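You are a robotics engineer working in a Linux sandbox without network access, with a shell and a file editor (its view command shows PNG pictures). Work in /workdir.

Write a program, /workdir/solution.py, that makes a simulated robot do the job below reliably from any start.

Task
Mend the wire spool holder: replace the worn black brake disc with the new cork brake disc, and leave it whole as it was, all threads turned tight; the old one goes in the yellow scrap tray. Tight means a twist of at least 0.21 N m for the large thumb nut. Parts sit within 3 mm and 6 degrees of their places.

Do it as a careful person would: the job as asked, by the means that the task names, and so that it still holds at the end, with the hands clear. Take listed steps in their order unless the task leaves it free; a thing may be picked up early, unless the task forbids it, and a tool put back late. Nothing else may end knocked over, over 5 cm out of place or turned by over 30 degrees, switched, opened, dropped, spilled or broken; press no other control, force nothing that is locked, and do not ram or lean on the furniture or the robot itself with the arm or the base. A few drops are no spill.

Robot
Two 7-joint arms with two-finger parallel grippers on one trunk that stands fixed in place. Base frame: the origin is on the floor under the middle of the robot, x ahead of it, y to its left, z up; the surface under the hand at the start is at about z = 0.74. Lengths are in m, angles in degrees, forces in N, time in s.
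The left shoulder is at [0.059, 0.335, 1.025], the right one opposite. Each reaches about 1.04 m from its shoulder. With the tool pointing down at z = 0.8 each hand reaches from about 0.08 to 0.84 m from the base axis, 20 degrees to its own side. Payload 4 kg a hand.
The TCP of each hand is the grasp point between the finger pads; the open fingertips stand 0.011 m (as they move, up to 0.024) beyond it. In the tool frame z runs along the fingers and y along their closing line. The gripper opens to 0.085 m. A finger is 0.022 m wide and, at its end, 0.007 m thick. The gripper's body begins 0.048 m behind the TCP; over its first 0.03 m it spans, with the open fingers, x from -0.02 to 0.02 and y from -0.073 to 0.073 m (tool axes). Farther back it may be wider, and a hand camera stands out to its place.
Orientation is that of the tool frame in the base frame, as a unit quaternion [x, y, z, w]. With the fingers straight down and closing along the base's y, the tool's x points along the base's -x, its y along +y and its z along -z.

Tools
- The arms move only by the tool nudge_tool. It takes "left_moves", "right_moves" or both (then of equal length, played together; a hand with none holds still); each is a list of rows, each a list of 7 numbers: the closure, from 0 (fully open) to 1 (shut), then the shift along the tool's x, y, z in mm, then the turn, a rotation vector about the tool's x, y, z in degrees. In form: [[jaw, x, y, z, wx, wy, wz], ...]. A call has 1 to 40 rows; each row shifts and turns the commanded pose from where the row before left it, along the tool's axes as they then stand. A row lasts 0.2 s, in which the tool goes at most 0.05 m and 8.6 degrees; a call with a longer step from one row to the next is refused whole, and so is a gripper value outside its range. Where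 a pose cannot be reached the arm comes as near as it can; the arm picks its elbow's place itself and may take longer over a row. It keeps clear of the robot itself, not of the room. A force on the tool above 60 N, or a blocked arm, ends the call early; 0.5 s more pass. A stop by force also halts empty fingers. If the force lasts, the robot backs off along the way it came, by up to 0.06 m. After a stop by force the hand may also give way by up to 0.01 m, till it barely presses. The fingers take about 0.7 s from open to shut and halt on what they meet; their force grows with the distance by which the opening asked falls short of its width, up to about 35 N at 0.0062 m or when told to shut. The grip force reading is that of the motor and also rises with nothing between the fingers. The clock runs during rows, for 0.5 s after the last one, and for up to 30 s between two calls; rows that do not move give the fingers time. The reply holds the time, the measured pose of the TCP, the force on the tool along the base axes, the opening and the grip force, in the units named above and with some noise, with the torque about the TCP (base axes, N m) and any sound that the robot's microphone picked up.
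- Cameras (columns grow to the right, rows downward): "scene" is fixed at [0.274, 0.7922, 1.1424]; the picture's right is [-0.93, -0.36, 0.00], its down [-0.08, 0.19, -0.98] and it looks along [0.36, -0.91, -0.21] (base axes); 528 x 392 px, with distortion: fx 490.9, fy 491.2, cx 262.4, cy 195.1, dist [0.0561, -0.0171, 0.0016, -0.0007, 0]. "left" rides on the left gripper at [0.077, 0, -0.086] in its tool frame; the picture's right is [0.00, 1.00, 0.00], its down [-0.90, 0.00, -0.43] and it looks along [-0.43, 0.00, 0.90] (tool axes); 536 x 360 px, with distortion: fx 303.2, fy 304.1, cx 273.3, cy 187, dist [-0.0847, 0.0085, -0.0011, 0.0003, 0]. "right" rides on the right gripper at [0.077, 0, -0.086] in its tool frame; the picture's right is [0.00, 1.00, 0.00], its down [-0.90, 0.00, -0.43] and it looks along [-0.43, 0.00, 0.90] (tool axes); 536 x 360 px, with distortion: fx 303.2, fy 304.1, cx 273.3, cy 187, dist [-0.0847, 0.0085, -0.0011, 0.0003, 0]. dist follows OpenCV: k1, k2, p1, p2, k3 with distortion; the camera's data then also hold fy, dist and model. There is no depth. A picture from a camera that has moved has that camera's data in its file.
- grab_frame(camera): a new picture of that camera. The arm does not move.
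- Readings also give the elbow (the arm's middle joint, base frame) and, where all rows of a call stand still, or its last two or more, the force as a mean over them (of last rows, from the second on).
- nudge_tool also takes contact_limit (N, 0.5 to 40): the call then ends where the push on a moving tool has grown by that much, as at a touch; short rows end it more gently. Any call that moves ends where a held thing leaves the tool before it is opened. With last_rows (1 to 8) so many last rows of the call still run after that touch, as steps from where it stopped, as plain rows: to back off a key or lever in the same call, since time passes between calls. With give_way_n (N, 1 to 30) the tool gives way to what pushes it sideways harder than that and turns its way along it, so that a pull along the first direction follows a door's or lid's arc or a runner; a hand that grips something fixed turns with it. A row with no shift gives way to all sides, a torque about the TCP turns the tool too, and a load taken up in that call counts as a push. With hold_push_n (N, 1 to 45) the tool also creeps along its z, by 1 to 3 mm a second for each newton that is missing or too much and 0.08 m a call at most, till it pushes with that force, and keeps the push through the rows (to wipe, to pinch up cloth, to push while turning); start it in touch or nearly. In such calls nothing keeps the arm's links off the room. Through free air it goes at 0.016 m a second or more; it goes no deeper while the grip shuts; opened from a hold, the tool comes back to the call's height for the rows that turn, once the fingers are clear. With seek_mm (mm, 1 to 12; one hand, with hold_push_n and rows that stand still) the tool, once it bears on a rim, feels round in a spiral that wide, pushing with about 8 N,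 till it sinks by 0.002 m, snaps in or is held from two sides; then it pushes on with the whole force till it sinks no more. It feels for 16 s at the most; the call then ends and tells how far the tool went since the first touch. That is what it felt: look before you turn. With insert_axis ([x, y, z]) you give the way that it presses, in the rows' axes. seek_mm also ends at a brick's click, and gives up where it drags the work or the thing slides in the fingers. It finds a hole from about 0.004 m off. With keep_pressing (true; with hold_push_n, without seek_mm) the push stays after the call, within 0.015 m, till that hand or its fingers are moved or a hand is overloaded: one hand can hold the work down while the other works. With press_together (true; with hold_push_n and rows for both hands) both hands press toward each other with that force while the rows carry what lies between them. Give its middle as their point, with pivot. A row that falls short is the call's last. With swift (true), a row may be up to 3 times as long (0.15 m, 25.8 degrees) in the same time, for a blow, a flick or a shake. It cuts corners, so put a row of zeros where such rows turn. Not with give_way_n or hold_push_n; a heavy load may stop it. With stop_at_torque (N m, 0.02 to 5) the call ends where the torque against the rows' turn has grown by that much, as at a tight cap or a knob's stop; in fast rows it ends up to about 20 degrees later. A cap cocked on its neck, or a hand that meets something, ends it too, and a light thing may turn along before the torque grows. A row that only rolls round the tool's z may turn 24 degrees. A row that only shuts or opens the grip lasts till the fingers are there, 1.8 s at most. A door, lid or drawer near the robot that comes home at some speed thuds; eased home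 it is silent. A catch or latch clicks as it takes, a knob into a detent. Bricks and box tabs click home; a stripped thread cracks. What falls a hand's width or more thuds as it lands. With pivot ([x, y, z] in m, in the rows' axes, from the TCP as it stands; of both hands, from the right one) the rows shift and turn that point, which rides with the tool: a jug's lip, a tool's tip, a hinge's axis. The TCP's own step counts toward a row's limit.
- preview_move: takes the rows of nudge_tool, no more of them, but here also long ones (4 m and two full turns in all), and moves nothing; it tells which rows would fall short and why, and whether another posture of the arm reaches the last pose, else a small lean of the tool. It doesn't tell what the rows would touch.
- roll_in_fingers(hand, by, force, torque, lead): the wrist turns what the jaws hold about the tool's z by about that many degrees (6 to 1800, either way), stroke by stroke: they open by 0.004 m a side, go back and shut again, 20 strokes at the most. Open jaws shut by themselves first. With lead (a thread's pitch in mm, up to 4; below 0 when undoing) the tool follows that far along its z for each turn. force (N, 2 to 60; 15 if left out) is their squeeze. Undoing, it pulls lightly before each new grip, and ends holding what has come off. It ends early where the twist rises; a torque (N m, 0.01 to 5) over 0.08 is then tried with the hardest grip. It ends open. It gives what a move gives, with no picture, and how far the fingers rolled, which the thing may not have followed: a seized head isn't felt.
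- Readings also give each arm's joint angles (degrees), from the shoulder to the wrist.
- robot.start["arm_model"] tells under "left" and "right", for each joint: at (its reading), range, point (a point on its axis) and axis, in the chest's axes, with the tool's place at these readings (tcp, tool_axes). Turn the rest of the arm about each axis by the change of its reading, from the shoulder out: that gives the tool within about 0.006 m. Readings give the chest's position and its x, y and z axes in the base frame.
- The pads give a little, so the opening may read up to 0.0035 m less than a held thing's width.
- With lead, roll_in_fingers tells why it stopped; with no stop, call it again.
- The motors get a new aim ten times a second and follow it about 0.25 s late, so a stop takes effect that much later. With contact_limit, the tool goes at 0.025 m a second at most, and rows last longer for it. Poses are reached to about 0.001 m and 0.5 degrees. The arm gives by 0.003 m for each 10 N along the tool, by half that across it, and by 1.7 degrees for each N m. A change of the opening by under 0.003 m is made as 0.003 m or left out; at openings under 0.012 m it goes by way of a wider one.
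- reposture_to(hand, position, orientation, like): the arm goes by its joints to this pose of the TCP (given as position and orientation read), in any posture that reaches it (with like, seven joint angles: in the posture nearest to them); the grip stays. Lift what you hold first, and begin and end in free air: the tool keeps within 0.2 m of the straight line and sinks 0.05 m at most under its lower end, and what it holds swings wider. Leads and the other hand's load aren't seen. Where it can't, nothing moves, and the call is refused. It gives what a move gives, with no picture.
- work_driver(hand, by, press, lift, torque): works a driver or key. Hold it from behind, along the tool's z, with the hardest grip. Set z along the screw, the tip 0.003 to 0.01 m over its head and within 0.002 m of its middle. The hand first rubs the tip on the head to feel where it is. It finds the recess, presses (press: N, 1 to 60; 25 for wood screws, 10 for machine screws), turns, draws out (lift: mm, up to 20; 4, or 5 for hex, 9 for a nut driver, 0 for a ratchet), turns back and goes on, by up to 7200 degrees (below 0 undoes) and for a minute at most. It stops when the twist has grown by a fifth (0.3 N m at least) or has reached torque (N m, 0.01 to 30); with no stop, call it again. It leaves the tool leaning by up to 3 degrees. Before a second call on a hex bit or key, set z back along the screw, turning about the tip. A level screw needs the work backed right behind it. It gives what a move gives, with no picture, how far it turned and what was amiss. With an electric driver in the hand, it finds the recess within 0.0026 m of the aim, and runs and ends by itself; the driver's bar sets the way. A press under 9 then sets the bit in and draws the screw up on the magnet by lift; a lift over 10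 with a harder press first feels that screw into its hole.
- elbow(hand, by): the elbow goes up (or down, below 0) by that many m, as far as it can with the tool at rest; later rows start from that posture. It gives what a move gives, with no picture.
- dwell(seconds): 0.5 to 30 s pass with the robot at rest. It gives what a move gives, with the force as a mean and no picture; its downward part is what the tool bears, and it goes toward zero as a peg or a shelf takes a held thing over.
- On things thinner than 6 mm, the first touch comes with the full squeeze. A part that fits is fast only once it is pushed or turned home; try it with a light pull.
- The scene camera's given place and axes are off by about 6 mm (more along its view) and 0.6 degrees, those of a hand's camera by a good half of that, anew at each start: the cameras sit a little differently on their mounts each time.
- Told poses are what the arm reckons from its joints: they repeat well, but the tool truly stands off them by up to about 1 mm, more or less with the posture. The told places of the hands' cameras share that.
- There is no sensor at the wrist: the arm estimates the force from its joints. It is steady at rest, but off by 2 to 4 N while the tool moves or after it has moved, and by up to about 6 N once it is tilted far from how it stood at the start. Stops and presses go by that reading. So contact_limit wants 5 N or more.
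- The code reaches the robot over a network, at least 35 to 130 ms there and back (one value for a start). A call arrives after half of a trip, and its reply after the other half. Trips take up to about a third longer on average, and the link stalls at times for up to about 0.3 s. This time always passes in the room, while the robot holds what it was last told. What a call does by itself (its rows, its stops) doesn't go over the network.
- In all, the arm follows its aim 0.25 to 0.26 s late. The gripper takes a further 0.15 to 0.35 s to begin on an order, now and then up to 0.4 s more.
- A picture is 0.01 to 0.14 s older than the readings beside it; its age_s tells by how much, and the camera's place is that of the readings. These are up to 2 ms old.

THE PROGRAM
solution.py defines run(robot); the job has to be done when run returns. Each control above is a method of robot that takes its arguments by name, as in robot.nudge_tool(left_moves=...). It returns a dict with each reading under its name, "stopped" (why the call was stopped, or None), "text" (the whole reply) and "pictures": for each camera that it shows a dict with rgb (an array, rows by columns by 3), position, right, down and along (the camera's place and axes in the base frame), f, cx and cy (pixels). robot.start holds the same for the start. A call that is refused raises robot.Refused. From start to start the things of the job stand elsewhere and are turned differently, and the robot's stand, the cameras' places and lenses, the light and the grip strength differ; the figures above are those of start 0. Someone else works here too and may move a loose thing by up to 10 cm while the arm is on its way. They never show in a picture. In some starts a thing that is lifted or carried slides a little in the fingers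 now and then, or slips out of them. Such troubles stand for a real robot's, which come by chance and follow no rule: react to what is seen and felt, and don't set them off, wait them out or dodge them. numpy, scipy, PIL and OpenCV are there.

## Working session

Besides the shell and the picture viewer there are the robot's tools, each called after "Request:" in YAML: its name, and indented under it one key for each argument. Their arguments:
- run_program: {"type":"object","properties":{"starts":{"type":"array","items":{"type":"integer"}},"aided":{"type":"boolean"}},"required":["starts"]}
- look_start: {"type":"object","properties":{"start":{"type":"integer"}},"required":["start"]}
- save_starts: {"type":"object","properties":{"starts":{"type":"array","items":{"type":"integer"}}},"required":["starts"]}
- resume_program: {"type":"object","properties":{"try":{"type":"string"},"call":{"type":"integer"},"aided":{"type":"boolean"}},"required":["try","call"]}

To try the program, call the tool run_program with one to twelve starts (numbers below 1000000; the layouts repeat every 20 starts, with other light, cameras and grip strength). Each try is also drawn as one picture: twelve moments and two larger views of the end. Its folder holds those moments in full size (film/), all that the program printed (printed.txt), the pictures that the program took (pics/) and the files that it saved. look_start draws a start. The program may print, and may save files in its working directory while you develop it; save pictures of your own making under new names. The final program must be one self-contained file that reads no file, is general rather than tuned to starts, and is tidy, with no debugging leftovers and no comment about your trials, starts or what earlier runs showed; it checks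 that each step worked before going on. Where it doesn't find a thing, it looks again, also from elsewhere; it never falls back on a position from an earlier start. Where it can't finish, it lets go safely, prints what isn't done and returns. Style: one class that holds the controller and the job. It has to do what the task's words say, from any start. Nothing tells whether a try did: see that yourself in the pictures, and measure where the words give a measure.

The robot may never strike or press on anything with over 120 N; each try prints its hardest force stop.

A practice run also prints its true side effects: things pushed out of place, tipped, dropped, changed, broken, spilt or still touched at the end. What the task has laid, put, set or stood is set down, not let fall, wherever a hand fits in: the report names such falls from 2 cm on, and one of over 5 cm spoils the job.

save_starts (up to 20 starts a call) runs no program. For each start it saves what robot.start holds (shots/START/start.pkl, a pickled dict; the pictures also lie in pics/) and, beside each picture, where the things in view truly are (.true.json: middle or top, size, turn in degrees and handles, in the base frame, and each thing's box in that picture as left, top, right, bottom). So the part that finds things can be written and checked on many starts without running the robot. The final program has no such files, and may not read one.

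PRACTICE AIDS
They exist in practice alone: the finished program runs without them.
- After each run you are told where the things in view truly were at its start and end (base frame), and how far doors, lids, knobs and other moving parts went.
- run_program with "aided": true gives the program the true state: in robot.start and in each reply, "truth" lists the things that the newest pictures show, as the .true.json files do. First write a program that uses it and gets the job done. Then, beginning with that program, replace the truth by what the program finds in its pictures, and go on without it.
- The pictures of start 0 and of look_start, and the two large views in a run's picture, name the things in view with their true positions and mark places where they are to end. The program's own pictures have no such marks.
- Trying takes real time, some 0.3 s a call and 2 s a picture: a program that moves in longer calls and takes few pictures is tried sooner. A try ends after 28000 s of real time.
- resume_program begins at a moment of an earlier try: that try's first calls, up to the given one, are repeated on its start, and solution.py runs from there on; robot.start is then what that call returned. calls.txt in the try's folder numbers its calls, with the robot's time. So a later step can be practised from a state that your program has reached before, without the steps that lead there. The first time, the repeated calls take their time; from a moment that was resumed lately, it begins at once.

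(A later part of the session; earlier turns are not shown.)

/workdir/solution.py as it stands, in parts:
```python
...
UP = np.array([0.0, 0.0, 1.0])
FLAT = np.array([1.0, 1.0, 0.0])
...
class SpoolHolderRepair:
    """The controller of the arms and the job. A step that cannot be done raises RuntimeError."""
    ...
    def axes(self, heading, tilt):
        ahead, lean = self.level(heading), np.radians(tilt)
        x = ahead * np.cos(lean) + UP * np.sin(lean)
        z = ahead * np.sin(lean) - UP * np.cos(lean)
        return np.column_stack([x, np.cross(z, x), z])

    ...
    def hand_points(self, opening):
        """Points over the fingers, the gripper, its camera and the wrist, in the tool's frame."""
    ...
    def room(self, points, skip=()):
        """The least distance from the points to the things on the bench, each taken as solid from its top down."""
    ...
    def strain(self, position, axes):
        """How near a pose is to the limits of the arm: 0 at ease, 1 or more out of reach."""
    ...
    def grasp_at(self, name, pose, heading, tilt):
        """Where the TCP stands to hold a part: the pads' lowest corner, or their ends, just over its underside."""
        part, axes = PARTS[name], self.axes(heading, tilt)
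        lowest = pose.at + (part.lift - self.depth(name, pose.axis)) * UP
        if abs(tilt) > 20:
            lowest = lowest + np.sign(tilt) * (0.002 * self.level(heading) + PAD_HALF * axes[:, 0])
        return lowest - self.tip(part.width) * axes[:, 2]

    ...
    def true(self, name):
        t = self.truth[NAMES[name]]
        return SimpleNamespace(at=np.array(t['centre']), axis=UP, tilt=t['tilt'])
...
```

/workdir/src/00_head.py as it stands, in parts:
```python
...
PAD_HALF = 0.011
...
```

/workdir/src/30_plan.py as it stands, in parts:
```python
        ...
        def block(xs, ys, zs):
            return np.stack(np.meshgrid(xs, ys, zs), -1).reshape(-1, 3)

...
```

```bash
cd /workdir && ls && ls src dev runs && cat src/00_head.py src/10_arm.py
```

```text
dev
pics
runs
shots
solution.py
src
start0
v
dev:
base.py
e1.py
e2.py
e3.py
e4.py
e5.py
e6.py
hand.py
job1.py
mos.py
plan_test.py
top.py

runs:
003_start0
004_start0
005_start0
006_start0
007_start7
008_start10
008_start14
008_start16
008_start17
008_start19
008_start2
008_start4
008_start6
008_start7
008_start8

src:
00_head.py
10_arm.py
30_plan.py
"""Replace the worn brake disc of a wire spool holder.

The left arm undoes the thumb nut, lays the parts of the stack out on the board, puts the worn disc
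in the scrap tray, builds the stack up again on the cork disc and tightens the nut. All places come
from the left hand's camera, by fitting the known shapes to the edges in its pictures.

Lengths are in m and angles in degrees. The tool's orientation is a heading (where the camera's side
of the hand faces, about the base's z) and a tilt (how far the fingers lean that way from straight down).
"""
from types import SimpleNamespace

import cv2
import numpy as np
from scipy.ndimage import map_coordinates
from scipy.optimize import least_squares
from scipy.spatial.transform import Rotation

UP = np.array([0.0, 0.0, 1.0])
FLAT = np.array([1.0, 1.0, 0.0])

BENCH_Z = 0.740
BOARD_Z = BENCH_Z + 0.012
BOARD_HALF = np.array([0.42, 0.16])
TRAY_HALF = np.array([0.06, 0.05])
TRAY_FLOOR_Z = BOARD_Z + 0.004
TRAY_RIM_Z = BOARD_Z + 0.024
FOOT_HALF = np.array([0.075, 0.065])
FOOT_Z = BOARD_Z + 0.020
POST_AT = np.array([0.060, 0.050])
POST_Z = BOARD_Z + 0.125
TIP_Z = BOARD_Z + 0.158
PITCH = 0.00125

# Round parts. outline: (radius, height) from the underside up; seat: the underside's height on the
# spindle; width: where the fingers hold it; lift: from the underside to the fingers' lowest point.
PARTS = {
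    "nut": SimpleNamespace(
        outline=[(0.0095, 0), (0.0095, 0.004), (0.016, 0.004), (0.016, 0.014)],
        hole=0.004, seat=BOARD_Z + 0.141, width=0.032, lift=0.002),
    "spring": SimpleNamespace(
        outline=[(0.010, 0), (0.010, 0.022)],
        hole=0.008, seat=BOARD_Z + 0.119, width=0.020, lift=0.002),
    "collar": SimpleNamespace(
        outline=[(0.019, 0), (0.019, 0.008), (0.010, 0.014)],
        hole=0.0056, seat=BOARD_Z + 0.105, width=0.038, lift=0.001),
    "spool": SimpleNamespace(
        outline=[(0.027, 0), (0.027, 0.004), (0.025, 0.004), (0.025, 0.048), (0.027, 0.048), (0.027, 0.052)],
        hole=0.0056, seat=BOARD_Z + 0.053, width=0.054, lift=0.010),
    "plate": SimpleNamespace(
        outline=[(0.027, 0), (0.027, 0.009)],
        hole=0.0056, seat=BOARD_Z + 0.044, width=0.054, lift=0.001),
    "worn disc": SimpleNamespace(
        outline=[(0.025, 0), (0.025, 0.008)],
        hole=0.0056, seat=BOARD_Z + 0.036, width=0.050, lift=0.001),
    "cork disc": SimpleNamespace(
        outline=[(0.025, 0), (0.025, 0.008)],
        hole=0.0056, seat=BOARD_Z + 0.036, width=0.050, lift=0.001),
}

FULL_OPENING = 0.0855
PAD_HALF = 0.011
PLAY = 0.016            # how much wider than a part the fingers open round it
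SLANT = 55.0            # the tilt at which the spindle passes in front of the hand and its camera
HOME_HEADING = -90.0
STROKE = (-170.0, 110.0)
STILL = [0.0] * 6


class SpoolHolderRepair:
    """The controller of the arms and the job. A step that cannot be done raises RuntimeError."""

    def __init__(self, robot):
        self.robot = robot
        self.reading = dict(robot.start)
        self.aim = self.pose()
        self.heading, self.tilt = -180.0, 0.0
        self.jaw = 0.0
        self.holder = self.board = self.tray = None
        self.stack = ["worn disc", "plate", "spool", "collar", "spring", "nut"]
        self.loose = {}
        self.held = None

    # ---------------------------------------------------------------- the arm

    @staticmethod
    def level(heading):
        return np.array([np.cos(np.radians(heading)), np.sin(np.radians(heading)), 0.0])

    def axes(self, heading, tilt):
        ahead, lean = self.level(heading), np.radians(tilt)
        x = ahead * np.cos(lean) + UP * np.sin(lean)
        z = ahead * np.sin(lean) - UP * np.cos(lean)
        return np.column_stack([x, np.cross(z, x), z])

    @staticmethod
    def tip(opening):
        """How far the fingertips stand beyond the TCP."""
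        return np.interp(opening, [0.018, 0.03, 0.04, 0.05, 0.06, 0.07, 0.085],
                         [0.0241, 0.0234, 0.0224, 0.0211, 0.019, 0.0163, 0.0111])

    def call(self, control, **arguments):
        reply = getattr(self.robot, control)(**arguments)
        self.reading.update(reply)
        return reply

    def pose(self, hand="left"):
        return (np.array(self.reading[hand + "_position"], float),
                Rotation.from_quat(self.reading[hand + "_orientation"]).as_matrix())

    @property
    def opening(self):
        return self.reading["left_gripper_width"]

    @staticmethod
    def rows_between(start, end, jaw, step=0.04, turn=8.0):
        shift = end[0] - start[0]
        spin = Rotation.from_matrix(start[1].T @ end[1]).as_rotvec()
        count = int(max(1, np.ceil(np.linalg.norm(shift) / step), np.ceil(np.degrees(np.linalg.norm(spin)) / turn)))
        rows = []
        for i in range(count):
            now = start[1] @ Rotation.from_rotvec(spin * i / count).as_matrix()
            rows.append([float(v) for v in (jaw, *(now.T @ shift * 1000 / count), *np.degrees(spin / count))])
        return rows

    def play(self, rows, hand="left", **options):
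        """Plays rows of any number; returns why they were stopped, or None."""
        for first in range(0, len(rows), 40):
            stopped = self.call("nudge_tool", **{hand + "_moves": rows[first:first + 40]}, **options)["stopped"]
            if stopped:
                return stopped
        return None

    def move(self, position, heading=None, tilt=None, step=0.04, **options):
        """Moves in a straight line; returns whether the tool got there."""
        heading = self.heading if heading is None else heading
        tilt = self.tilt if tilt is None else tilt
        start, position = self.aim[0], np.array(position, float)
        count = int(max(1, np.ceil(np.linalg.norm(position - start) / step),
                        np.ceil(np.hypot(heading - self.heading, tilt - self.tilt) / 7.5)))
        rows, last = [], self.aim
        for share in np.arange(1, count + 1) / count:
            now = (start + share * (position - start),
                   self.axes(self.heading + share * (heading - self.heading), self.tilt + share * (tilt - self.tilt)))
            rows += self.rows_between(last, now, self.jaw, 0.045)
            last = now
        stopped = self.play(rows, **options)
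        self.aim, self.heading, self.tilt = last, heading, tilt
        if stopped or np.linalg.norm(self.pose()[0] - position) > 0.006:
            self.aim_here()
            return False
        return True

    def aim_here(self):
        """Takes the measured pose for the commanded one, as the robot does after a stop."""
        self.aim = position, axes = self.pose()
        side = np.cross(UP, axes[:, 1])
        heading = np.degrees(np.arctan2(side[1], side[0]))
        self.heading = (heading + 210.0) % 360.0 - 210.0
        self.tilt = np.degrees(np.arctan2(axes[:, 2] @ self.level(heading), -axes[2, 2]))

    def settle(self, lever=np.zeros(3), tolerance=0.0005):
        """Corrects what the arm is short of its aim, judged at a point given in the tool's frame."""
        goal = self.aim[0] + self.aim[1] @ lever
        for _ in range(3):
            position, axes = self.pose()
            short = goal - position - axes @ lever
            askew = np.degrees(Rotation.from_matrix(axes.T @ self.aim[1]).magnitude())
            if np.linalg.norm(short) < tolerance and askew < 0.7:
                return
            end = self.aim if askew >= 0.7 else (position + short, axes)
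            if self.play(self.rows_between((position, axes), end, self.jaw) + [[self.jaw] + STILL]):
                self.aim_here()
                return

    def feel(self, shift, limit=6.0):
        """Moves slowly by a shift; returns whether something stopped the tool."""
        start, axes = self.aim
        if self.move(start + shift, step=0.004, contact_limit=limit):
            return False
        way = shift / np.linalg.norm(shift)
        if np.degrees(Rotation.from_matrix(axes.T @ self.aim[1]).magnitude()) < 1.5:
            self.aim = start + way * ((self.aim[0] - start) @ way), axes
        return True

    def open_to(self, opening):
        self.jaw = float(np.clip(1.0 - opening / FULL_OPENING, 0.0, 1.0))
        self.play([[self.jaw] + STILL])

    def roll(self, heading, rise=0.0, **options):
        """Turns the upright tool quickly about its own axis; returns whether it went all the way."""
        count = int(np.ceil(abs(heading - self.heading) / 23.0))
        row = [self.jaw, 0.0, 0.0, float(-1000 * rise / count), 0.0, 0.0, float((self.heading - heading) / count)]
        stopped = self.play([row] * count + [[self.jaw] + STILL], **options)
        turned = self.aim[1] @ Rotation.from_euler("z", self.heading - heading, degrees=True).as_matrix()
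        self.aim, self.heading = (self.aim[0] + rise * UP, turned), heading
        if stopped or np.degrees(Rotation.from_matrix(self.pose()[1].T @ turned).magnitude()) > 4.0:
            self.aim_here()
            return False
        return True
```

```bash
cd /workdir && cat src/30_plan.py dev/job1.py dev/plan_test.py
```

```text
    # ---------------------------------------------------------------- room and reach

    @staticmethod
    def height(name):
        return PARTS[name].outline[-1][1]

    @staticmethod
    def radius(name):
        return max(r for r, _ in PARTS[name].outline)

    def standing(self, name, place, floor):
        """The pose of a part that stands upright at a place: its middle and its axis."""
        return SimpleNamespace(at=place * FLAT + (floor + self.height(name) / 2) * UP, axis=UP)

    def seated(self, name):
        return self.standing(name, self.holder.at, PARTS[name].seat)

    def depth(self, name, axis):
        """How far a part reaches below its middle."""
        lean = np.hypot(axis[0], axis[1])
        return max(r * lean - (h - self.height(name) / 2) * axis[2] for r, h in PARTS[name].outline)

    def local(self, frame, points):
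        ahead = self.level(frame.yaw)
        return (points - frame.at) @ np.column_stack([ahead, np.cross(UP, ahead)])

    def world(self, frame, spots, z=0.0):
        ahead = self.level(frame.yaw)
        return frame.at * FLAT + np.asarray(spots) @ np.array([ahead, np.cross(UP, ahead)]) + z * UP

    def hand_points(self, opening):
        """Points over the fingers, the gripper, its camera and the wrist, in the tool's frame."""
        def block(xs, ys, zs):
            return np.stack(np.meshgrid(xs, ys, zs), -1).reshape(-1, 3)

        tip, half = self.tip(opening), opening / 2
        knuckle = max(half + 0.03, 0.06)
        round_ = np.radians(np.arange(0, 360, 20))
        finger = np.vstack([
            block([-PAD_HALF, 0, PAD_HALF], [half, half + 0.008], tip - np.linspace(0, 0.036, 4)),
            block([-0.018, 0, 0.018], half + np.array([0.0, 0.012, 0.024]), tip - np.array([0.042, 0.055]))])
        return np.vstack([
            finger, finger * [1, -1, 1],
            block([-0.02, 0, 0.02], np.linspace(-knuckle, knuckle, 11), np.linspace(-0.048, -0.096, 5)),
            block([-0.055, -0.04], np.linspace(-0.022, 0.022, 4), np.linspace(-0.085, -0.12, 4)),
            block([0.07, 0.085, 0.1], np.linspace(-0.022, 0.022, 4), [-0.085, -0.11]),
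            block([0.06, 0.09], np.linspace(-0.045, 0.045, 7), [-0.15, -0.19]),
            *[np.column_stack([r * np.cos(round_), r * np.sin(round_), np.full(len(round_), z)])
              for r, z in zip(np.linspace(0.039, 0.052, 14), np.linspace(-0.1, -0.36, 14))]])

    def part_points(self, name, pose):
        first, second = self.across(pose.axis)
        turns = np.radians(np.arange(0, 360, 30))[:, None]
        ring = np.cos(turns) * first + np.sin(turns) * second
        return np.vstack([pose.at + (h - self.height(name) / 2) * pose.axis + r * ring for r, h in PARTS[name].outline])

    @staticmethod
    def across(axis):
        first = np.cross(axis, [1.0, 0.0, 0.0] if abs(axis[0]) < 0.7 else [0.0, 1.0, 0.0])
        first /= np.linalg.norm(first)
        return first, np.cross(axis, first)

    def room(self, points, skip=()):
        """The least distance from the points to the things on the bench, each taken as solid from its top down."""
        def beside_box(frame, half):
            out = np.abs(self.local(frame, points)) - half
            return np.where(out.max(1) > 0, np.linalg.norm(np.maximum(out, 0), axis=1), out.max(1))

        def beside_post(place, radius):
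            return np.linalg.norm((points - place)[:, :2], axis=1) - radius

        things = [(beside_box(self.holder, FOOT_HALF), FOOT_Z),
                  (beside_post(self.world(self.holder, POST_AT), 0.009), POST_Z)]
        if "stack" not in skip:
            things += [(beside_post(self.holder.at, 0.018), PARTS["cork disc"].seat),
                       (beside_post(self.holder.at, 0.005), TIP_Z)]
            things += [(beside_post(self.holder.at, self.radius(name)), PARTS[name].seat + self.height(name))
                       for name in self.stack]
        if self.tray:
            things.append((np.abs(beside_box(self.tray, TRAY_HALF - 0.0015)) - 0.0015, TRAY_RIM_Z))
        for name, pose in self.loose.items():
            if name not in skip:
                shape = self.part_points(name, pose)
                things.append((beside_post(pose.at, np.linalg.norm((shape - pose.at)[:, :2], axis=1).max()),
                               shape[:, 2].max()))
        least = min(np.hypot(np.maximum(beside, 0), np.maximum(points[:, 2] - top, 0)).min() for beside, top in things)
        # The leaflet stands behind the board and leans away from it.
        behind = self.local(self.board, points)[:, 1] - BOARD_HALF[1]
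        return min(least, (0.025 + 0.33 * (points[:, 2] - BENCH_Z) - behind).min())

    def strain(self, position, axes):
        """How near a pose is to the limits of the arm: 0 at ease, 1 or more out of reach."""
        model = self.robot.start["arm_model"]["left"]
        shoulder, elbow, wrist = np.array(model["point"])[[1, 3, 5]]
        upper, fore = np.linalg.norm(elbow - shoulder), np.linalg.norm(wrist - elbow)
        way = (position - np.linalg.norm(model["tcp"] - wrist) * axes[:, 2]
               - shoulder - np.array(self.reading["chest position"]))
        span = np.linalg.norm(way)
        far, near = (span - 0.58) / (upper + fore - 0.008 - 0.58), (0.38 - span) / 0.09
        if max(far, near) >= 1:
            return max(far, near)
        way /= span
        along = (span ** 2 + fore ** 2 - upper ** 2) / (2 * span)
        above = UP - way[2] * way
        forearm = (along * way - np.sqrt(fore ** 2 - along ** 2) * above / np.linalg.norm(above)) / fore
        return max(0.0, far, near, (np.degrees(np.arccos(forearm @ axes[:, 2])) - 95.0) / 20.0)

    def grasp_at(self, name, pose, heading, tilt):
        """Where the TCP stands to hold a part: the pads' lowest corner, or their ends, just over its underside."""
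        part, axes = PARTS[name], self.axes(heading, tilt)
        lowest = pose.at + (part.lift - self.depth(name, pose.axis)) * UP
        if abs(tilt) > 20:
            lowest = lowest + np.sign(tilt) * (0.002 * self.level(heading) + PAD_HALF * axes[:, 0])
        return lowest - self.tip(part.width) * axes[:, 2]

    def grasp_cost(self, name, pose, heading, tilt, skip=()):
        position, axes = self.grasp_at(name, pose, heading, tilt), self.axes(heading, tilt)
        strain = max(self.strain(position, axes), self.strain(position + 0.06 * UP, axes))
        if strain >= 1:
            return np.inf
        room = self.room(position + self.hand_points(PARTS[name].width + PLAY) @ axes.T, (name, *skip))
        if room < 0.0025:
            return np.inf
        return strain ** 2 + abs(heading - HOME_HEADING) / 120 + 3 * max(0.0, 1 - room / 0.012) ** 2

    def best_heading(self, name, pose, tilt, skip=()):
        """The heading at which the hand best fits round a part, or None."""
        cost, heading = min((self.grasp_cost(name, pose, heading, tilt, skip), heading)
                            for heading in np.arange(-160.0, 91.0, 10.0))
        return heading if np.isfinite(cost) else None

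    def free_spot(self, name, tilt):
        """A pose on the board, near the holder and in no other thing's way, and the heading for it."""
        choices = []
        for spot in np.stack(np.meshgrid(np.arange(-0.37, 0.371, 0.02), np.arange(-0.105, 0.106, 0.03)), -1).reshape(-1, 2):
            pose = self.standing(name, self.world(self.board, spot), BOARD_Z)
            room = self.room(self.part_points(name, pose), (name,))
            if room > 0.02 and self.outside_tray(pose.at):
                choices.append((4 * np.linalg.norm((pose.at - self.holder.at)[:2]) + 40 * max(0.0, 0.05 - room), pose))
        best = (np.inf, None, None)
        for base, pose in sorted(choices, key=lambda choice: choice[0]):
            if base >= best[0]:
                break
            cost, heading = min((self.grasp_cost(name, pose, heading, tilt), heading)
                                for heading in HOME_HEADING + np.array([0.0, 30.0, -30.0, 60.0]))
            if base + cost < best[0] and self.leaves_way_to_cork(name, pose):
                best = (base + cost, pose, heading)
        if best[1] is None:
            raise RuntimeError(f"no free place on the board for the {name}")
        return best[1:]

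    def outside_tray(self, point):
        return self.tray is None or (np.abs(self.local(self.tray, point)) > TRAY_HALF).any()

    def leaves_way_to_cork(self, name, pose):
        if name == "cork disc" or "cork disc" not in self.loose:
            return True
        cork, others = self.loose["cork disc"], dict(self.loose)
        heading = self.best_heading("cork disc", cork, SLANT, (name,))
        if heading is None:
            return True
        before = self.grasp_cost("cork disc", cork, heading, SLANT, (name,))
        self.loose[name] = pose
        after = self.grasp_cost("cork disc", cork, heading, SLANT)
        self.loose = others
        return after < before + 0.2

    def travel(self, position, heading, tilt):
        """Goes up, across and down to a pose, as low as the things in between allow; returns whether it got there."""
        start = self.aim[0]
        body = self.hand_points(max(self.opening, FULL_OPENING * (1 - self.jaw)))
        if self.held:
            body = np.vstack([body, self.part_points(self.held.name, self.held)])
        count = int(max(2, np.linalg.norm((position - start)[:2]) / 0.015,
                        np.hypot(heading - self.heading, tilt - self.tilt) / 5))
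        sweep = np.vstack([
            (start + share * (position - start)) * FLAT + body @ self.axes(
                self.heading + share * (heading - self.heading), self.tilt + share * (tilt - self.tilt)).T
            for share in np.linspace(0, 1, count + 1)])
        z = max(min(start[2], position[2]), BOARD_Z + 0.02 - sweep[:, 2].min())
        while z < TIP_Z + 0.1 and self.room(sweep[sweep[:, 2] + z < TIP_Z + 0.15] + z * UP) < 0.01:
            z += 0.01
        if z > start[2] + 0.002 and not self.move(start * FLAT + z * UP):
            return False
        if z > position[2] + 0.002 and not self.move(position * FLAT + z * UP, heading, tilt):
            return False
        return self.move(position, heading, tilt)

    def holds(self):
        return abs(self.opening - PARTS[self.held.name].width + 0.002) < 0.005

    def close_on(self, name, pose):
        self.open_to(0.0)
        position, axes = self.pose()
        self.held = SimpleNamespace(name=name, at=axes.T @ (pose.at - position), axis=axes.T @ pose.axis)
        self.loose.pop(name, None)
        if not self.holds():
            raise RuntimeError('missed ' + name)

    def tool_for(self, pose, heading, tilt):
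        return pose.at - self.axes(heading, tilt) @ self.held.at

    def let_go(self, pose):
        name, self.held = self.held.name, None
        self.open_to(PARTS[name].width + PLAY)
        return name

    def inhand(self, tag):
        self.snap(tag + '_' + self.held.name)
        t = self.true(self.held.name); p, R = self.pose()
        d = t.at - p - R @ self.held.at
        self.log('INHAND', tag, self.held.name, np.round(d*1000, 1), t.tilt, self.opening)
        if not self.holds():
            for i in range(3):
                self.call('dwell', seconds=1); self.snap('lost', 'scene'); self.snap('lost', 'left'); self.snap('lost', 'right'); self.log('LOST', self.truth[NAMES[self.held.name]])
            raise RuntimeError('lost ' + self.held.name)
        if np.linalg.norm(d) > 0.0025:
            print('slid', tag, self.held.name, np.round(d*1000, 1), t.tilt)
            self.held.at = R.T @ (t.at - p)

    def set_down(self, pose, heading, tilt):
        ok = self.travel(self.tool_for(pose, heading, tilt) + 0.015*UP, heading, tilt)
        self.inhand('pre')
        self.feel(-0.025*UP)
        name = self.let_go(pose)
        self.loose[name] = pose
        self.move(self.aim[0] + 0.05*UP)
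        self.snap('put_' + name); self.log('PUT', name, pose.at, self.truth[NAMES[name]])

    def pick(self, name, tilt):
        for i in range(6):
            pose = self.loose[name]
            heading = self.best_heading(name, pose, tilt)
            self.jaw = 1 - (PARTS[name].width + PLAY)/FULL_OPENING
            self.travel(self.grasp_at(name, pose, heading, tilt) + (0.04 + (self.height(name) if name == 'spool' else 0))*UP, heading, tilt)
            self.snap('hover_' + name); a = self.true(name)
            self.call('dwell', seconds=0.5)
            self.snap('hover2_' + name); t = self.true(name)
            self.loose[name] = t
            if np.linalg.norm(t.at - pose.at) < 0.005: break
            print('moved', name, self.reading['clock'], pose.at, a.at, t.at)
        self.move(self.grasp_at(name, t, heading, tilt)); self.settle()
        self.snap('open_' + name)
        self.close_on(name, t)
        self.inhand('closed')

    def mend(self):
        self.survey()
        c = self.holder.at
        self.jaw = 1 - 0.044/FULL_OPENING
        self.travel(c + 0.95*UP, STROKE[0], 0.)
        self.snap('nut'); 
        self.move(self.grasp_at('nut', self.seated('nut'), STROKE[0], 0.)); self.settle()
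        rise = PITCH*(STROKE[1]-STROKE[0])/360
        for i in range(14):
            self.open_to(0.)
            self.roll(STROKE[1], rise)
            if i >= 5:
                z = self.aim[0].copy()
                if not self.feel(0.004*UP): break
                self.move(z)
            self.open_to(0.044)
            self.roll(STROKE[0])
        print('strokes', i+1)
        self.stack.pop()
        self.move(self.aim[0] + 0.015*UP, step=0.01)
        self.snap('off'); t = self.true('nut'); p, R = self.pose()
        self.held = SimpleNamespace(name='nut', at=R.T @ (t.at - p), axis=R.T @ UP)
        self.roll(HOME_HEADING)
        self.inhand('up')
        self.set_down(*self.free_spot('nut', 0.), 0.)
        for name in self.stack[::-1]:
            pose = self.seated(name)
            heading = self.best_heading(name, pose, SLANT, ('stack',))
            self.jaw = 1 - (PARTS[name].width + PLAY)/FULL_OPENING
            g = self.grasp_at(name, pose, heading, SLANT)
            self.travel(g*FLAT + 0.95*UP, heading, SLANT)
            self.snap('above_' + name)
            self.move(g, step=0.03); self.settle()
            self.close_on(name, pose); self.stack.pop()
            self.inhand('closed')
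            self.move(self.aim[0] + (TIP_Z + 0.013 - PARTS[name].seat)*UP, step=0.02)
            self.inhand('up')
            if name == 'worn disc':
                pose = self.standing(name, self.tray.at, TRAY_FLOOR_Z)
                heading = self.best_heading(name, pose, SLANT)
                print('tray heading', heading)
                self.set_down(pose, heading, SLANT)
            else:
                self.set_down(*self.free_spot(name, SLANT), SLANT)
        for name in ('cork disc', 'plate', 'spool', 'collar', 'spring', 'nut'):
            tilt = 0. if name == 'nut' else SLANT
            self.pick(name, tilt)
            heading = self.best_heading(name, self.seated(name), tilt, ('stack',)) if tilt else HOME_HEADING
            over = self.standing(name, c, TIP_Z + 0.012)
            self.travel(self.tool_for(over, heading, tilt) - 0.06*self.level(heading), heading, tilt)
            self.inhand('stage')
            if name == 'nut':
                heading = STROKE[1]
                self.move(self.tool_for(over, HOME_HEADING, tilt)); self.roll(heading)
            self.move(self.tool_for(over, heading, tilt))
            self.inhand('over')
            self.move(self.tool_for(over, heading, tilt) - 0.007*UP); self.settle(self.held.at)
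            self.feel(-(TIP_Z + 0.005 - PARTS[name].seat + 0.006)*UP, 7.)
            p, R = self.pose()
            print(name, 'seat err', round(((p + R @ self.held.at)[2] - self.seated(name).at[2])*1000, 1))
            self.inhand('seat')
            if name == 'nut': break
            self.let_go(None); self.stack.append(name)
            self.move(self.aim[0]*FLAT + 0.95*UP)
            self.snap('on_' + name)
        for i in range(7):
            self.move(self.aim[0] - 0.0007*UP)
            self.roll(STROKE[0], -rise)
            z = self.aim[0] + 0.0007*UP
            self.move(z)
            if i < 2:
                self.log('PULL', self.feel(0.004*UP)); self.move(z)
            self.open_to(0.044)
            self.snap('screw'); self.log('NUT', self.truth[NAMES['nut']], self.reading['left_position'])
            self.roll(STROKE[1] if i < 6 else 0.)
            if i < 6: self.open_to(0.)
        self.held = None
        for i in range(2):
            rep = self.call('roll_in_fingers', hand='left', by=720, lead=1.25, force=15, torque=0.35)
            self.snap('tight'); print(rep['stopped'], rep.get('fingers rolled'), rep['left_wrist_torque'], self.truth[NAMES['nut']]['centre'], self.truth[NAMES['nut']]['yaw'], self.holder.yaw)
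            self.log(rep['text'])
            if rep['stopped']: break
        self.aim_here()
        self.move(self.aim[0] + 0.04*UP)

    def survey(self):
        self.play(self.rows_between(self.pose('right'), (np.array([0.32, -0.32, 1.2]), self.axes(150., 0.)), 0.), 'right')
        self.call('reposture_to', hand='left', position=[0.5, 0.2, 1.1], orientation=list(Rotation.from_matrix(self.axes(-180., 0.)).as_quat()), like=[0, 25, -25, 65, 10, 90, 150])
        self.aim_here()
        self.snap('o0')
        T = self.truth
        f = lambda n: SimpleNamespace(at=np.array(T[n].get('centre', T[n].get('top')))*FLAT, yaw=T[n]['yaw'])
        self.holder = f('spool holder foot')
        c = self.holder.at
        self.move([c[0] - 0.06, c[1] + 0.2, 1.05], -150., -10.); self.snap('o1')
        self.move([c[0] - 0.06, c[1] - 0.05, 1.05], -180., -15.); self.snap('o2')
        self.snap('o3', 'scene')
        self.tray = f('scrap tray'); self.board = f('spool holder board') if 'spool holder board' in T else SimpleNamespace(at=self.tray.at + [0, 0.19, 0], yaw=self.tray.yaw)
        self.loose['cork disc'] = self.true('cork disc')
        self.move(c + [0, 0.07, 0.96], -90., 55.); self.snap('c1')
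        self.move(c + [0, 0.0, 0.95], -90., 0.); self.snap('c2')
        self.roll(10.); self.snap('c3')
        self.roll(STROKE[0]); self.snap('c4')

    # dev
    truth = {}
    count = 0
    def log(self, *a):
        with open('log.txt', 'a') as f: print(self.reading['clock'], *a, file=f)
    def true(self, name):
        t = self.truth[NAMES[name]]
        return SimpleNamespace(at=np.array(t['centre']), axis=UP, tilt=t['tilt'])
    def snap(self, tag, cam='left'):
        import pickle
        P = self.call('grab_frame', camera=cam)['pictures'][cam]
        self.count += 1
        pickle.dump({'pic': P, 'cam': cam, 'rep': {k: v for k, v in self.reading.items() if k not in ('pictures', 'arm_model', 'text')}, 'truth': dict(self.truth), 'stack': list(self.stack), 'held': self.held}, open('p%03d_%s.pkl' % (self.count, tag.replace(' disc', '')), 'wb'))
    _call = call
    def call(self, control, **kw):
        rep = self._call(control, **kw)
        for t in list(self.robot.start.get('truth') or [])*(not self.truth) + list(rep.get('truth') or []): self.truth[t['name']] = t
        if control != 'grab_frame':
            self.log(control, len(kw.get('left_moves', [])), rep['left_position'], 'F', rep['left_force'], 'T', rep['left_wrist_torque'], 'w', rep['left_gripper_width'], np.round(rep['left_joint angles']).astype(int), (rep['stopped'] or '')[:150], *[(k, rep[k]) for k in rep if k not in self.robot.start and k not in ('left_mean force', 'truth') and 'allow' not in k])
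        return rep

NAMES = {'nut': 'large thumb nut', 'spring': 'brake spring', 'collar': 'red clamp collar', 'spool': 'small blue spool', 'plate': 'brass carrier plate', 'worn disc': 'worn black brake disc', 'cork disc': 'cork brake disc'}
np.set_printoptions(suppress=True, precision=4, linewidth=200)
def run(robot):
    job = SpoolHolderRepair(robot)
    try: job.mend()
    except RuntimeError as e: print('FAIL', e)
import sys, pickle, json, time, numpy as np
sys.path.insert(0,'/workdir')
from solution import *
for s in range(20):
    T={}
    for ss in (s, s+20):
      for c in ['scene','left','right']:
        try:
            for t in json.load(open(f'shots/{ss}/pics/000_{c}.true.json'))['things']: T[t['name']]=t
        except FileNotFoundError: pass
    j=SpoolHolderRepair(SimpleNamespace(start=pickle.load(open(f'shots/{s}/start.pkl','rb'))))
    f = lambda n: SimpleNamespace(at=np.array(T[n].get('centre', T[n].get('top')))*FLAT, yaw=T[n]['yaw'])
    j.holder=f('spool holder foot'); j.tray=f('scrap tray'); j.board = f('spool holder board') if 'spool holder board' in T else SimpleNamespace(at=j.tray.at + [0, 0.19, 0], yaw=j.tray.yaw)
    j.loose['cork disc']=SimpleNamespace(at=np.array(T['cork brake disc']['centre']),axis=UP)
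    t0=time.time(); o=[]
    for n in ('nut','spring','collar','spool','plate'):
        j.stack.pop()
        p,h=j.free_spot(n,0 if n=='nut' else SLANT); j.loose[n]=p; o.append(f'{n} {np.round((p.at-j.holder.at)[:2]*100)} {h:.0f}')
    j.stack.pop()
    print(s,*o,'hold',j.best_heading('worn disc',j.seated('worn disc'),SLANT,('stack',)),'tray',j.best_heading('worn disc',j.standing('worn disc',j.tray.at,TRAY_FLOOR_Z),SLANT),'cork',j.best_heading('cork disc',j.loose['cork disc'],SLANT),'str %.2f'%j.strain(j.holder.at+.95*UP,j.axes(0,0)),'%.1fs'%(time.time()-t0))
```

```bash
cd /workdir && cat > dev/plan8.py <<'E'
import sys, pickle, json, time, numpy as np
sys.path.insert(0,'/workdir')
from solution import *
for s in (8,15,11,16):
    T={}
    for ss in (s, s+20):
      for c in ['scene','left','right']:
        try:
            for t in json.load(open(f'shots/{ss}/pics/000_{c}.true.json'))['things']: T[t['name']]=t
        except FileNotFoundError: pass
    j=SpoolHolderRepair(SimpleNamespace(start=pickle.load(open(f'shots/{s}/start.pkl','rb'))))
    f = lambda n: SimpleNamespace(at=np.array(T[n].get('centre', T[n].get('top')))*FLAT, yaw=T[n]['yaw'])
    j.holder=f('spool holder foot'); j.tray=f('scrap tray'); j.board = f('spool holder board') if 'spool holder board' in T else SimpleNamespace(at=j.tray.at + [0, 0.19, 0], yaw=j.tray.yaw)
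    print(s,j.holder,j.tray,j.board,T['cork brake disc']['centre'], [ (n,t.get('centre'),t.get('size')) for n,t in T.items() if 'leaf' in n])
    pose=j.loose['cork disc']=SimpleNamespace(at=np.array(T['cork brake disc']['centre']),axis=UP)
    j.stack=[]
    for h in range(-160,91,20):
        p,A=j.grasp_at('cork disc',pose,h,55),j.axes(h,55)
        print('  ',h,'%.2f %.2f'%(j.strain(p,A),j.strain(p+.06*UP,A)),'%.3f'%j.room(p+j.hand_points(.066)@A.T,('cork disc',)))
E
python3 dev/plan8.py; python3 - <<'E'
import pickle,numpy as np
m=pickle.load(open('/workdir/shots/0/start.pkl','rb'))['arm_model']['left']
for k,v in m.items(): print(k,np.round(v,3).tolist())
E
```

```text
8 namespace(at=array([0.642, 0.02 , 0.   ]), yaw=-92.0) namespace(at=array([ 0.685, -0.134,  0.   ]), yaw=-89.0) namespace(at=array([0.685, 0.056, 0.   ]), yaw=-89.0) [0.759, -0.005, 0.756] []
   -160 2.73 2.71 -0.141
   -140 2.31 2.29 -0.094
   -120 1.78 1.75 -0.018
   -100 1.17 1.15 0.002
   -80 0.56 0.54 0.001
   -60 0.03 0.00 0.001
   -40 0.00 0.00 0.001
   -20 0.00 0.00 0.000
   0 0.00 0.00 0.000
   20 0.33 0.30 0.000
   40 0.92 0.90 0.000
   60 1.54 1.52 0.000
   80 2.10 2.08 0.000
15 namespace(at=array([0.639, 0.071, 0.   ]), yaw=-96.0) namespace(at=array([ 0.679, -0.125,  0.   ]), yaw=-91.0) namespace(at=array([0.679, 0.065, 0.   ]), yaw=-91.0) [0.781, 0.1, 0.756] []
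   -160 2.74 2.73 -0.166
   -140 2.38 2.36 -0.116
   -120 1.89 1.87 -0.038
   -100 1.31 1.29 0.023
   -80 0.70 0.67 0.008
   -60 0.12 0.09 0.004
   -40 0.00 0.00 0.009
   -20 0.00 0.00 0.006
   0 0.00 0.00 0.000
   20 0.01 0.00 0.000
   40 0.57 0.55 0.000
   60 1.19 1.17 0.000
   80 1.78 1.76 0.012
11 namespace(at=array([0.627, 0.009, 0.   ]), yaw=-69.0) namespace(at=array([ 0.659, -0.184,  0.   ]), yaw=-89.0) namespace(at=array([0.659, 0.006, 0.   ]), yaw=-89.0) [0.731, 0.145, 0.756] []
   -160 2.33 2.31 -0.143
   -140 1.99 1.97 -0.096
   -120 1.52 1.50 -0.020
   -100 0.96 0.93 0.047
   -80 0.34 0.32 0.040
   -60 0.00 0.00 0.041
   -40 0.00 0.00 0.025
   -20 0.00 0.00 0.012
   0 0.00 0.00 0.013
   20 0.00 0.00 0.006
   40 0.09 0.06 0.000
   60 0.70 0.68 0.003
   80 1.29 1.27 0.000
16 namespace(at=array([0.509, 0.129, 0.   ]), yaw=-91.0) namespace(at=array([ 0.439, -0.1  ,  0.   ]), yaw=-90.0) namespace(at=array([0.437, 0.09 , 0.   ]), yaw=-90.0) [0.374, 0.105, 0.756] [('spool holder leaflet', [0.74, 0.259, 0.873], [0.42, 0.193, 0.265])]
   -160 0.00 0.00 -0.004
   -140 0.00 0.00 0.003
   -120 0.00 0.00 0.002
   -100 0.16 0.24 0.007
   -80 1.14 1.25 0.021
   -60 2.06 2.22 0.028
   -40 2.61 2.82 0.035
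   -20 2.33 2.51 0.045
   0 1.49 1.61 0.057
   20 0.51 0.60 0.044
   40 0.00 0.00 0.034
   60 0.00 0.00 0.028
   80 0.00 0.00 0.019
at [-7.34, 11.94, -35.94, 78.66, 7.03, 91.63, 152.07]
range [[-175.0, 175.0], [-126.0, 126.0], [-175.0, 175.0], [2.0, 145.0], [-175.0, 175.0], [-117.0, 117.0], [-175.0, 175.0]]
point [[0.06, 0.33, -0.128], [0.059, 0.335, 0.0], [0.102, 0.347, 0.206], [0.142, 0.347, 0.412], [0.323, 0.244, 0.419], [0.417, 0.195, 0.422], [0.417, 0.195, 0.255]]
axis [[0.0, 0.0, -1.0], [-0.128, 0.992, 0.0], [0.205, 0.026, 0.978], [0.466, 0.876, -0.121], [0.884, -0.466, 0.028], [0.466, 0.884, 0.001], [0.0, 0.001, -1.0]]Traceback (most recent call last):
  File "<stdin>", line 3, in <module>
    return _wrapfunc(a, 'round', decimals=decimals, out=out)
    return _wrapit(obj, method, *args, **kwds)
    result = getattr(arr, method)(*args, **kwds)
numpy._core._exceptions._UFuncOutputCastingError: Cannot cast ufunc 'multiply' output from dtype('float64') to dtype('bool') with casting rule 'same_kind'
```

Request:
look_start:
  start: 8

```text
clock: 0.0
left_position: [0.4081, 0.2112, 1.1308]
left_orientation: [-0.003, 1.0, -0.001, -0.001]
left_force: [0.1, -0.1, 0.5]
left_wrist_torque: [-0.02, 0.0, -0.02]
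left_gripper_width: 0.0851
left_gripper_force: 0.0
left_joint angles: [-2.9, 8.8, -25.8, 82.3, 3.7, 89.8, 157.1]
left_elbow: [0.1209, 0.3391, 1.441]
right_position: [0.4101, -0.2082, 1.141]
right_orientation: [0.0, 1.0, 0.001, 0.001]
right_force: [-0.1, 0.0, 0.0]
right_wrist_torque: [0.03, -0.01, -0.01]
right_gripper_width: 0.0851
right_gripper_force: 0.0
right_joint angles: [-24.0, 13.7, -56.2, 79.5, 11.4, 92.5, 149.0]
right_elbow: [0.143, -0.3762, 1.4351]
chest position: [-0.0, -0.0001, 1.0248]
chest axes: [[1.0, 0.0004, 0.0], [-0.0004, 1.0, 0.0], [0.0, 0.0, 1.0]]
pictures: runs/009_start8/pics/000_scene.png, runs/009_start8/pics/000_right.png, runs/009_start8/pics/000_left.png
```

View /workdir/runs/009_start8/pics/000_scene.png

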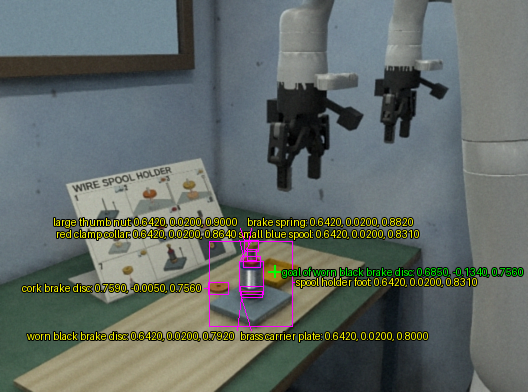

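```bash
cd /workdir && python3 - <<'E'
import re
p='src/30_plan.py'; s=open(p).read()
old=s[s.index("        finger = np.vstack(["):s.index("        return np.vstack([\n            finger,")]
new='''        finger = np.vstack([
            block([-PAD_HALF, 0, PAD_HALF], [half, half + 0.008], tip - np.linspace(0, 0.036, 4)),
            *[block([-0.0135, 0, 0.0135], half + 0.013 + out, tip - 0.03 - out) for out in np.linspace(0, 0.018, 5)],
            block([-0.0195, 0, 0.0195], [half + 0.002, half + 0.013], [tip - 0.04, tip - 0.055])])
'''
s=s.replace(old,new)
s=s.replace("block([-0.02, 0, 0.02], np.linspace(-knuckle, knuckle, 11), np.linspace(-0.048, -0.096, 5))","block([-0.02, 0, 0.02], np.linspace(-knuckle, knuckle, 11), np.linspace(-0.05, -0.096, 5))")
open(p,'w').write(s)
p='src/00_head.py'; s=open(p).read()
s=s.replace("PLAY = 0.016 ","PLAY = 0.012 ")
open(p,'w').write(s)
E
cat src/00_head.py src/10_arm.py src/30_plan.py dev/job1.py > solution.py; python3 dev/plan_test.py
```

```text
0 nut [-6. 14.] -90 spring [12.  2.] -90 collar [ 3. 16.] -90 spool [-3. 24.] -90 plate [12. 20.] -90 hold -90.0 tray 0.0 cork -80.0 str 0.01 1.0s
1 nut [ 9. 12.] -90 spring [-9. 10.] -90 collar [ 11. -10.] -90 spool [ 6. 22.] -90 plate [ 4. 32.] -90 hold -90.0 tray 0.0 cork -90.0 str 0.00 1.0s
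2 nut [ 8. 12.] -90 spring [14. -1.] -90 collar [ 4. 20.] -90 spool [15. -9.] -90 plate [-2. 28.] -90 hold -90.0 tray 0.0 cork -90.0 str 0.14 1.3s
3 nut [-10. -10.] -90 spring [10.  8.] -90 collar [ 1. 16.] -90 spool [10. 20.] -90 plate [-5. 24.] -90 hold -90.0 tray 0.0 cork -90.0 str 0.16 1.0s
4 nut [-13.  -5.] -90 spring [-7. 13.] -90 collar [-13.  19.] -90 spool [-10.  29.] -90 plate [ 8. 13.] -90 hold -90.0 tray 0.0 cork -90.0 str 0.53 1.3s
5 nut [-13.  -3.] -90 spring [-5. 14.] -90 collar [10. 15.] -90 spool [-11.  21.] -90 plate [11. 25.] -90 hold -90.0 tray -10.0 cork -90.0 str 0.00 1.0s
6 nut [ -9. -11.] -90 spring [ 7. 12.] -90 collar [12. -8.] -90 spool [ 7. 22.] -90 plate [-5. 25.] -90 hold -90.0 tray 0.0 cork -90.0 str 0.27 1.5s
7 nut [-14.  -5.] -90 spring [-9. 13.] -90 collar [-16. -13.] -90 spool [ 0. 16.] -60 plate [-18.  15.] -90 hold -80.0 tray 0.0 cork -90.0 str 0.59 1.1s
8 nut [-3. 14.] -90 spring [ 6. 15.] -90 collar [-7. 22.] -90 spool [15. 15.] -60 plate [ 5. 25.] -60 hold -90.0 tray 0.0 cork -90.0 str 0.83 1.3s
9 nut [13. -0.] -90 spring [ 1. 14.] -90 collar [ 13. -10.] -90 spool [13. 12.] -90 plate [ 7. 22.] -90 hold -90.0 tray 0.0 cork -90.0 str 0.00 0.9s
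10 nut [-10.  10.] -90 spring [ 2. 16.] -90 collar [11. 10.] -60 spool [-10. -10.] -90 plate [11. 20.] -60 hold -90.0 tray 0.0 cork -90.0 str 0.25 1.1s
11 nut [-8. 13.] -90 spring [ 1. 17.] -90 collar [14.  3.] -60 spool [-8. 23.] -90 plate [ 4. 25.] -90 hold -90.0 tray 0.0 cork -70.0 str 0.76 1.0s
12 nut [ 8. 12.] -90 spring [-7. 14.] -90 collar [14. -4.] -90 spool [-7. 24.] -90 plate [14. 20.] -60 hold -90.0 tray 0.0 cork -90.0 str 0.00 1.1s
13 nut [-3. 14.] -90 spring [-11.  -7.] -90 collar [-12.  11.] -90 spool [ 9. 16.] -60 plate [-12.  21.] -90 hold -90.0 tray 0.0 cork -80.0 str 0.71 1.1s
14 nut [-1. 14.] -90 spring [-4. 22.] -90 collar [ -4. -16.] -60 spool [ 11. -20.] -90 plate [ 8. 20.] -60 hold -90.0 tray 40.0 cork -70.0 str 0.14 1.7s
15 nut [-3. 15.] -90 spring [ 6. 14.] -60 collar [-6. 23.] -90 spool [15. 16.] -60 plate [ 6. 24.] -60 hold -90.0 tray 0.0 cork -40.0 str 0.68 1.3s
16 nut [ 0. 15.] -90 spring [-9. 13.] -90 collar [-6. 21.] -90 spool [ 3. 25.] -90 plate [-18.   7.] -120 hold -90.0 tray 0.0 cork -100.0 str 0.00 1.1s
17 nut [-13.  -8.] -90 spring [-9. 12.] -90 collar [ 6. 16.] -90 spool [10. 26.] -90 plate [-11.  26.] -90 hold -90.0 tray 0.0 cork -90.0 str 0.00 1.1s
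18 nut [ 2. 14.] -90 spring [13. -0.] -90 collar [13.  8.] -90 spool [11. 18.] -90 plate [-7. 13.] -90 hold -90.0 tray 0.0 cork -90.0 str 0.03 1.0s
19 nut [14. -2.] -90 spring [ 11. -10.] -90 collar [ 8. 13.] -90 spool [14. 20.] -90 plate [-3. 27.] -90 hold -90.0 tray 0.0 cork -90.0 str 0.00 0.9s
```

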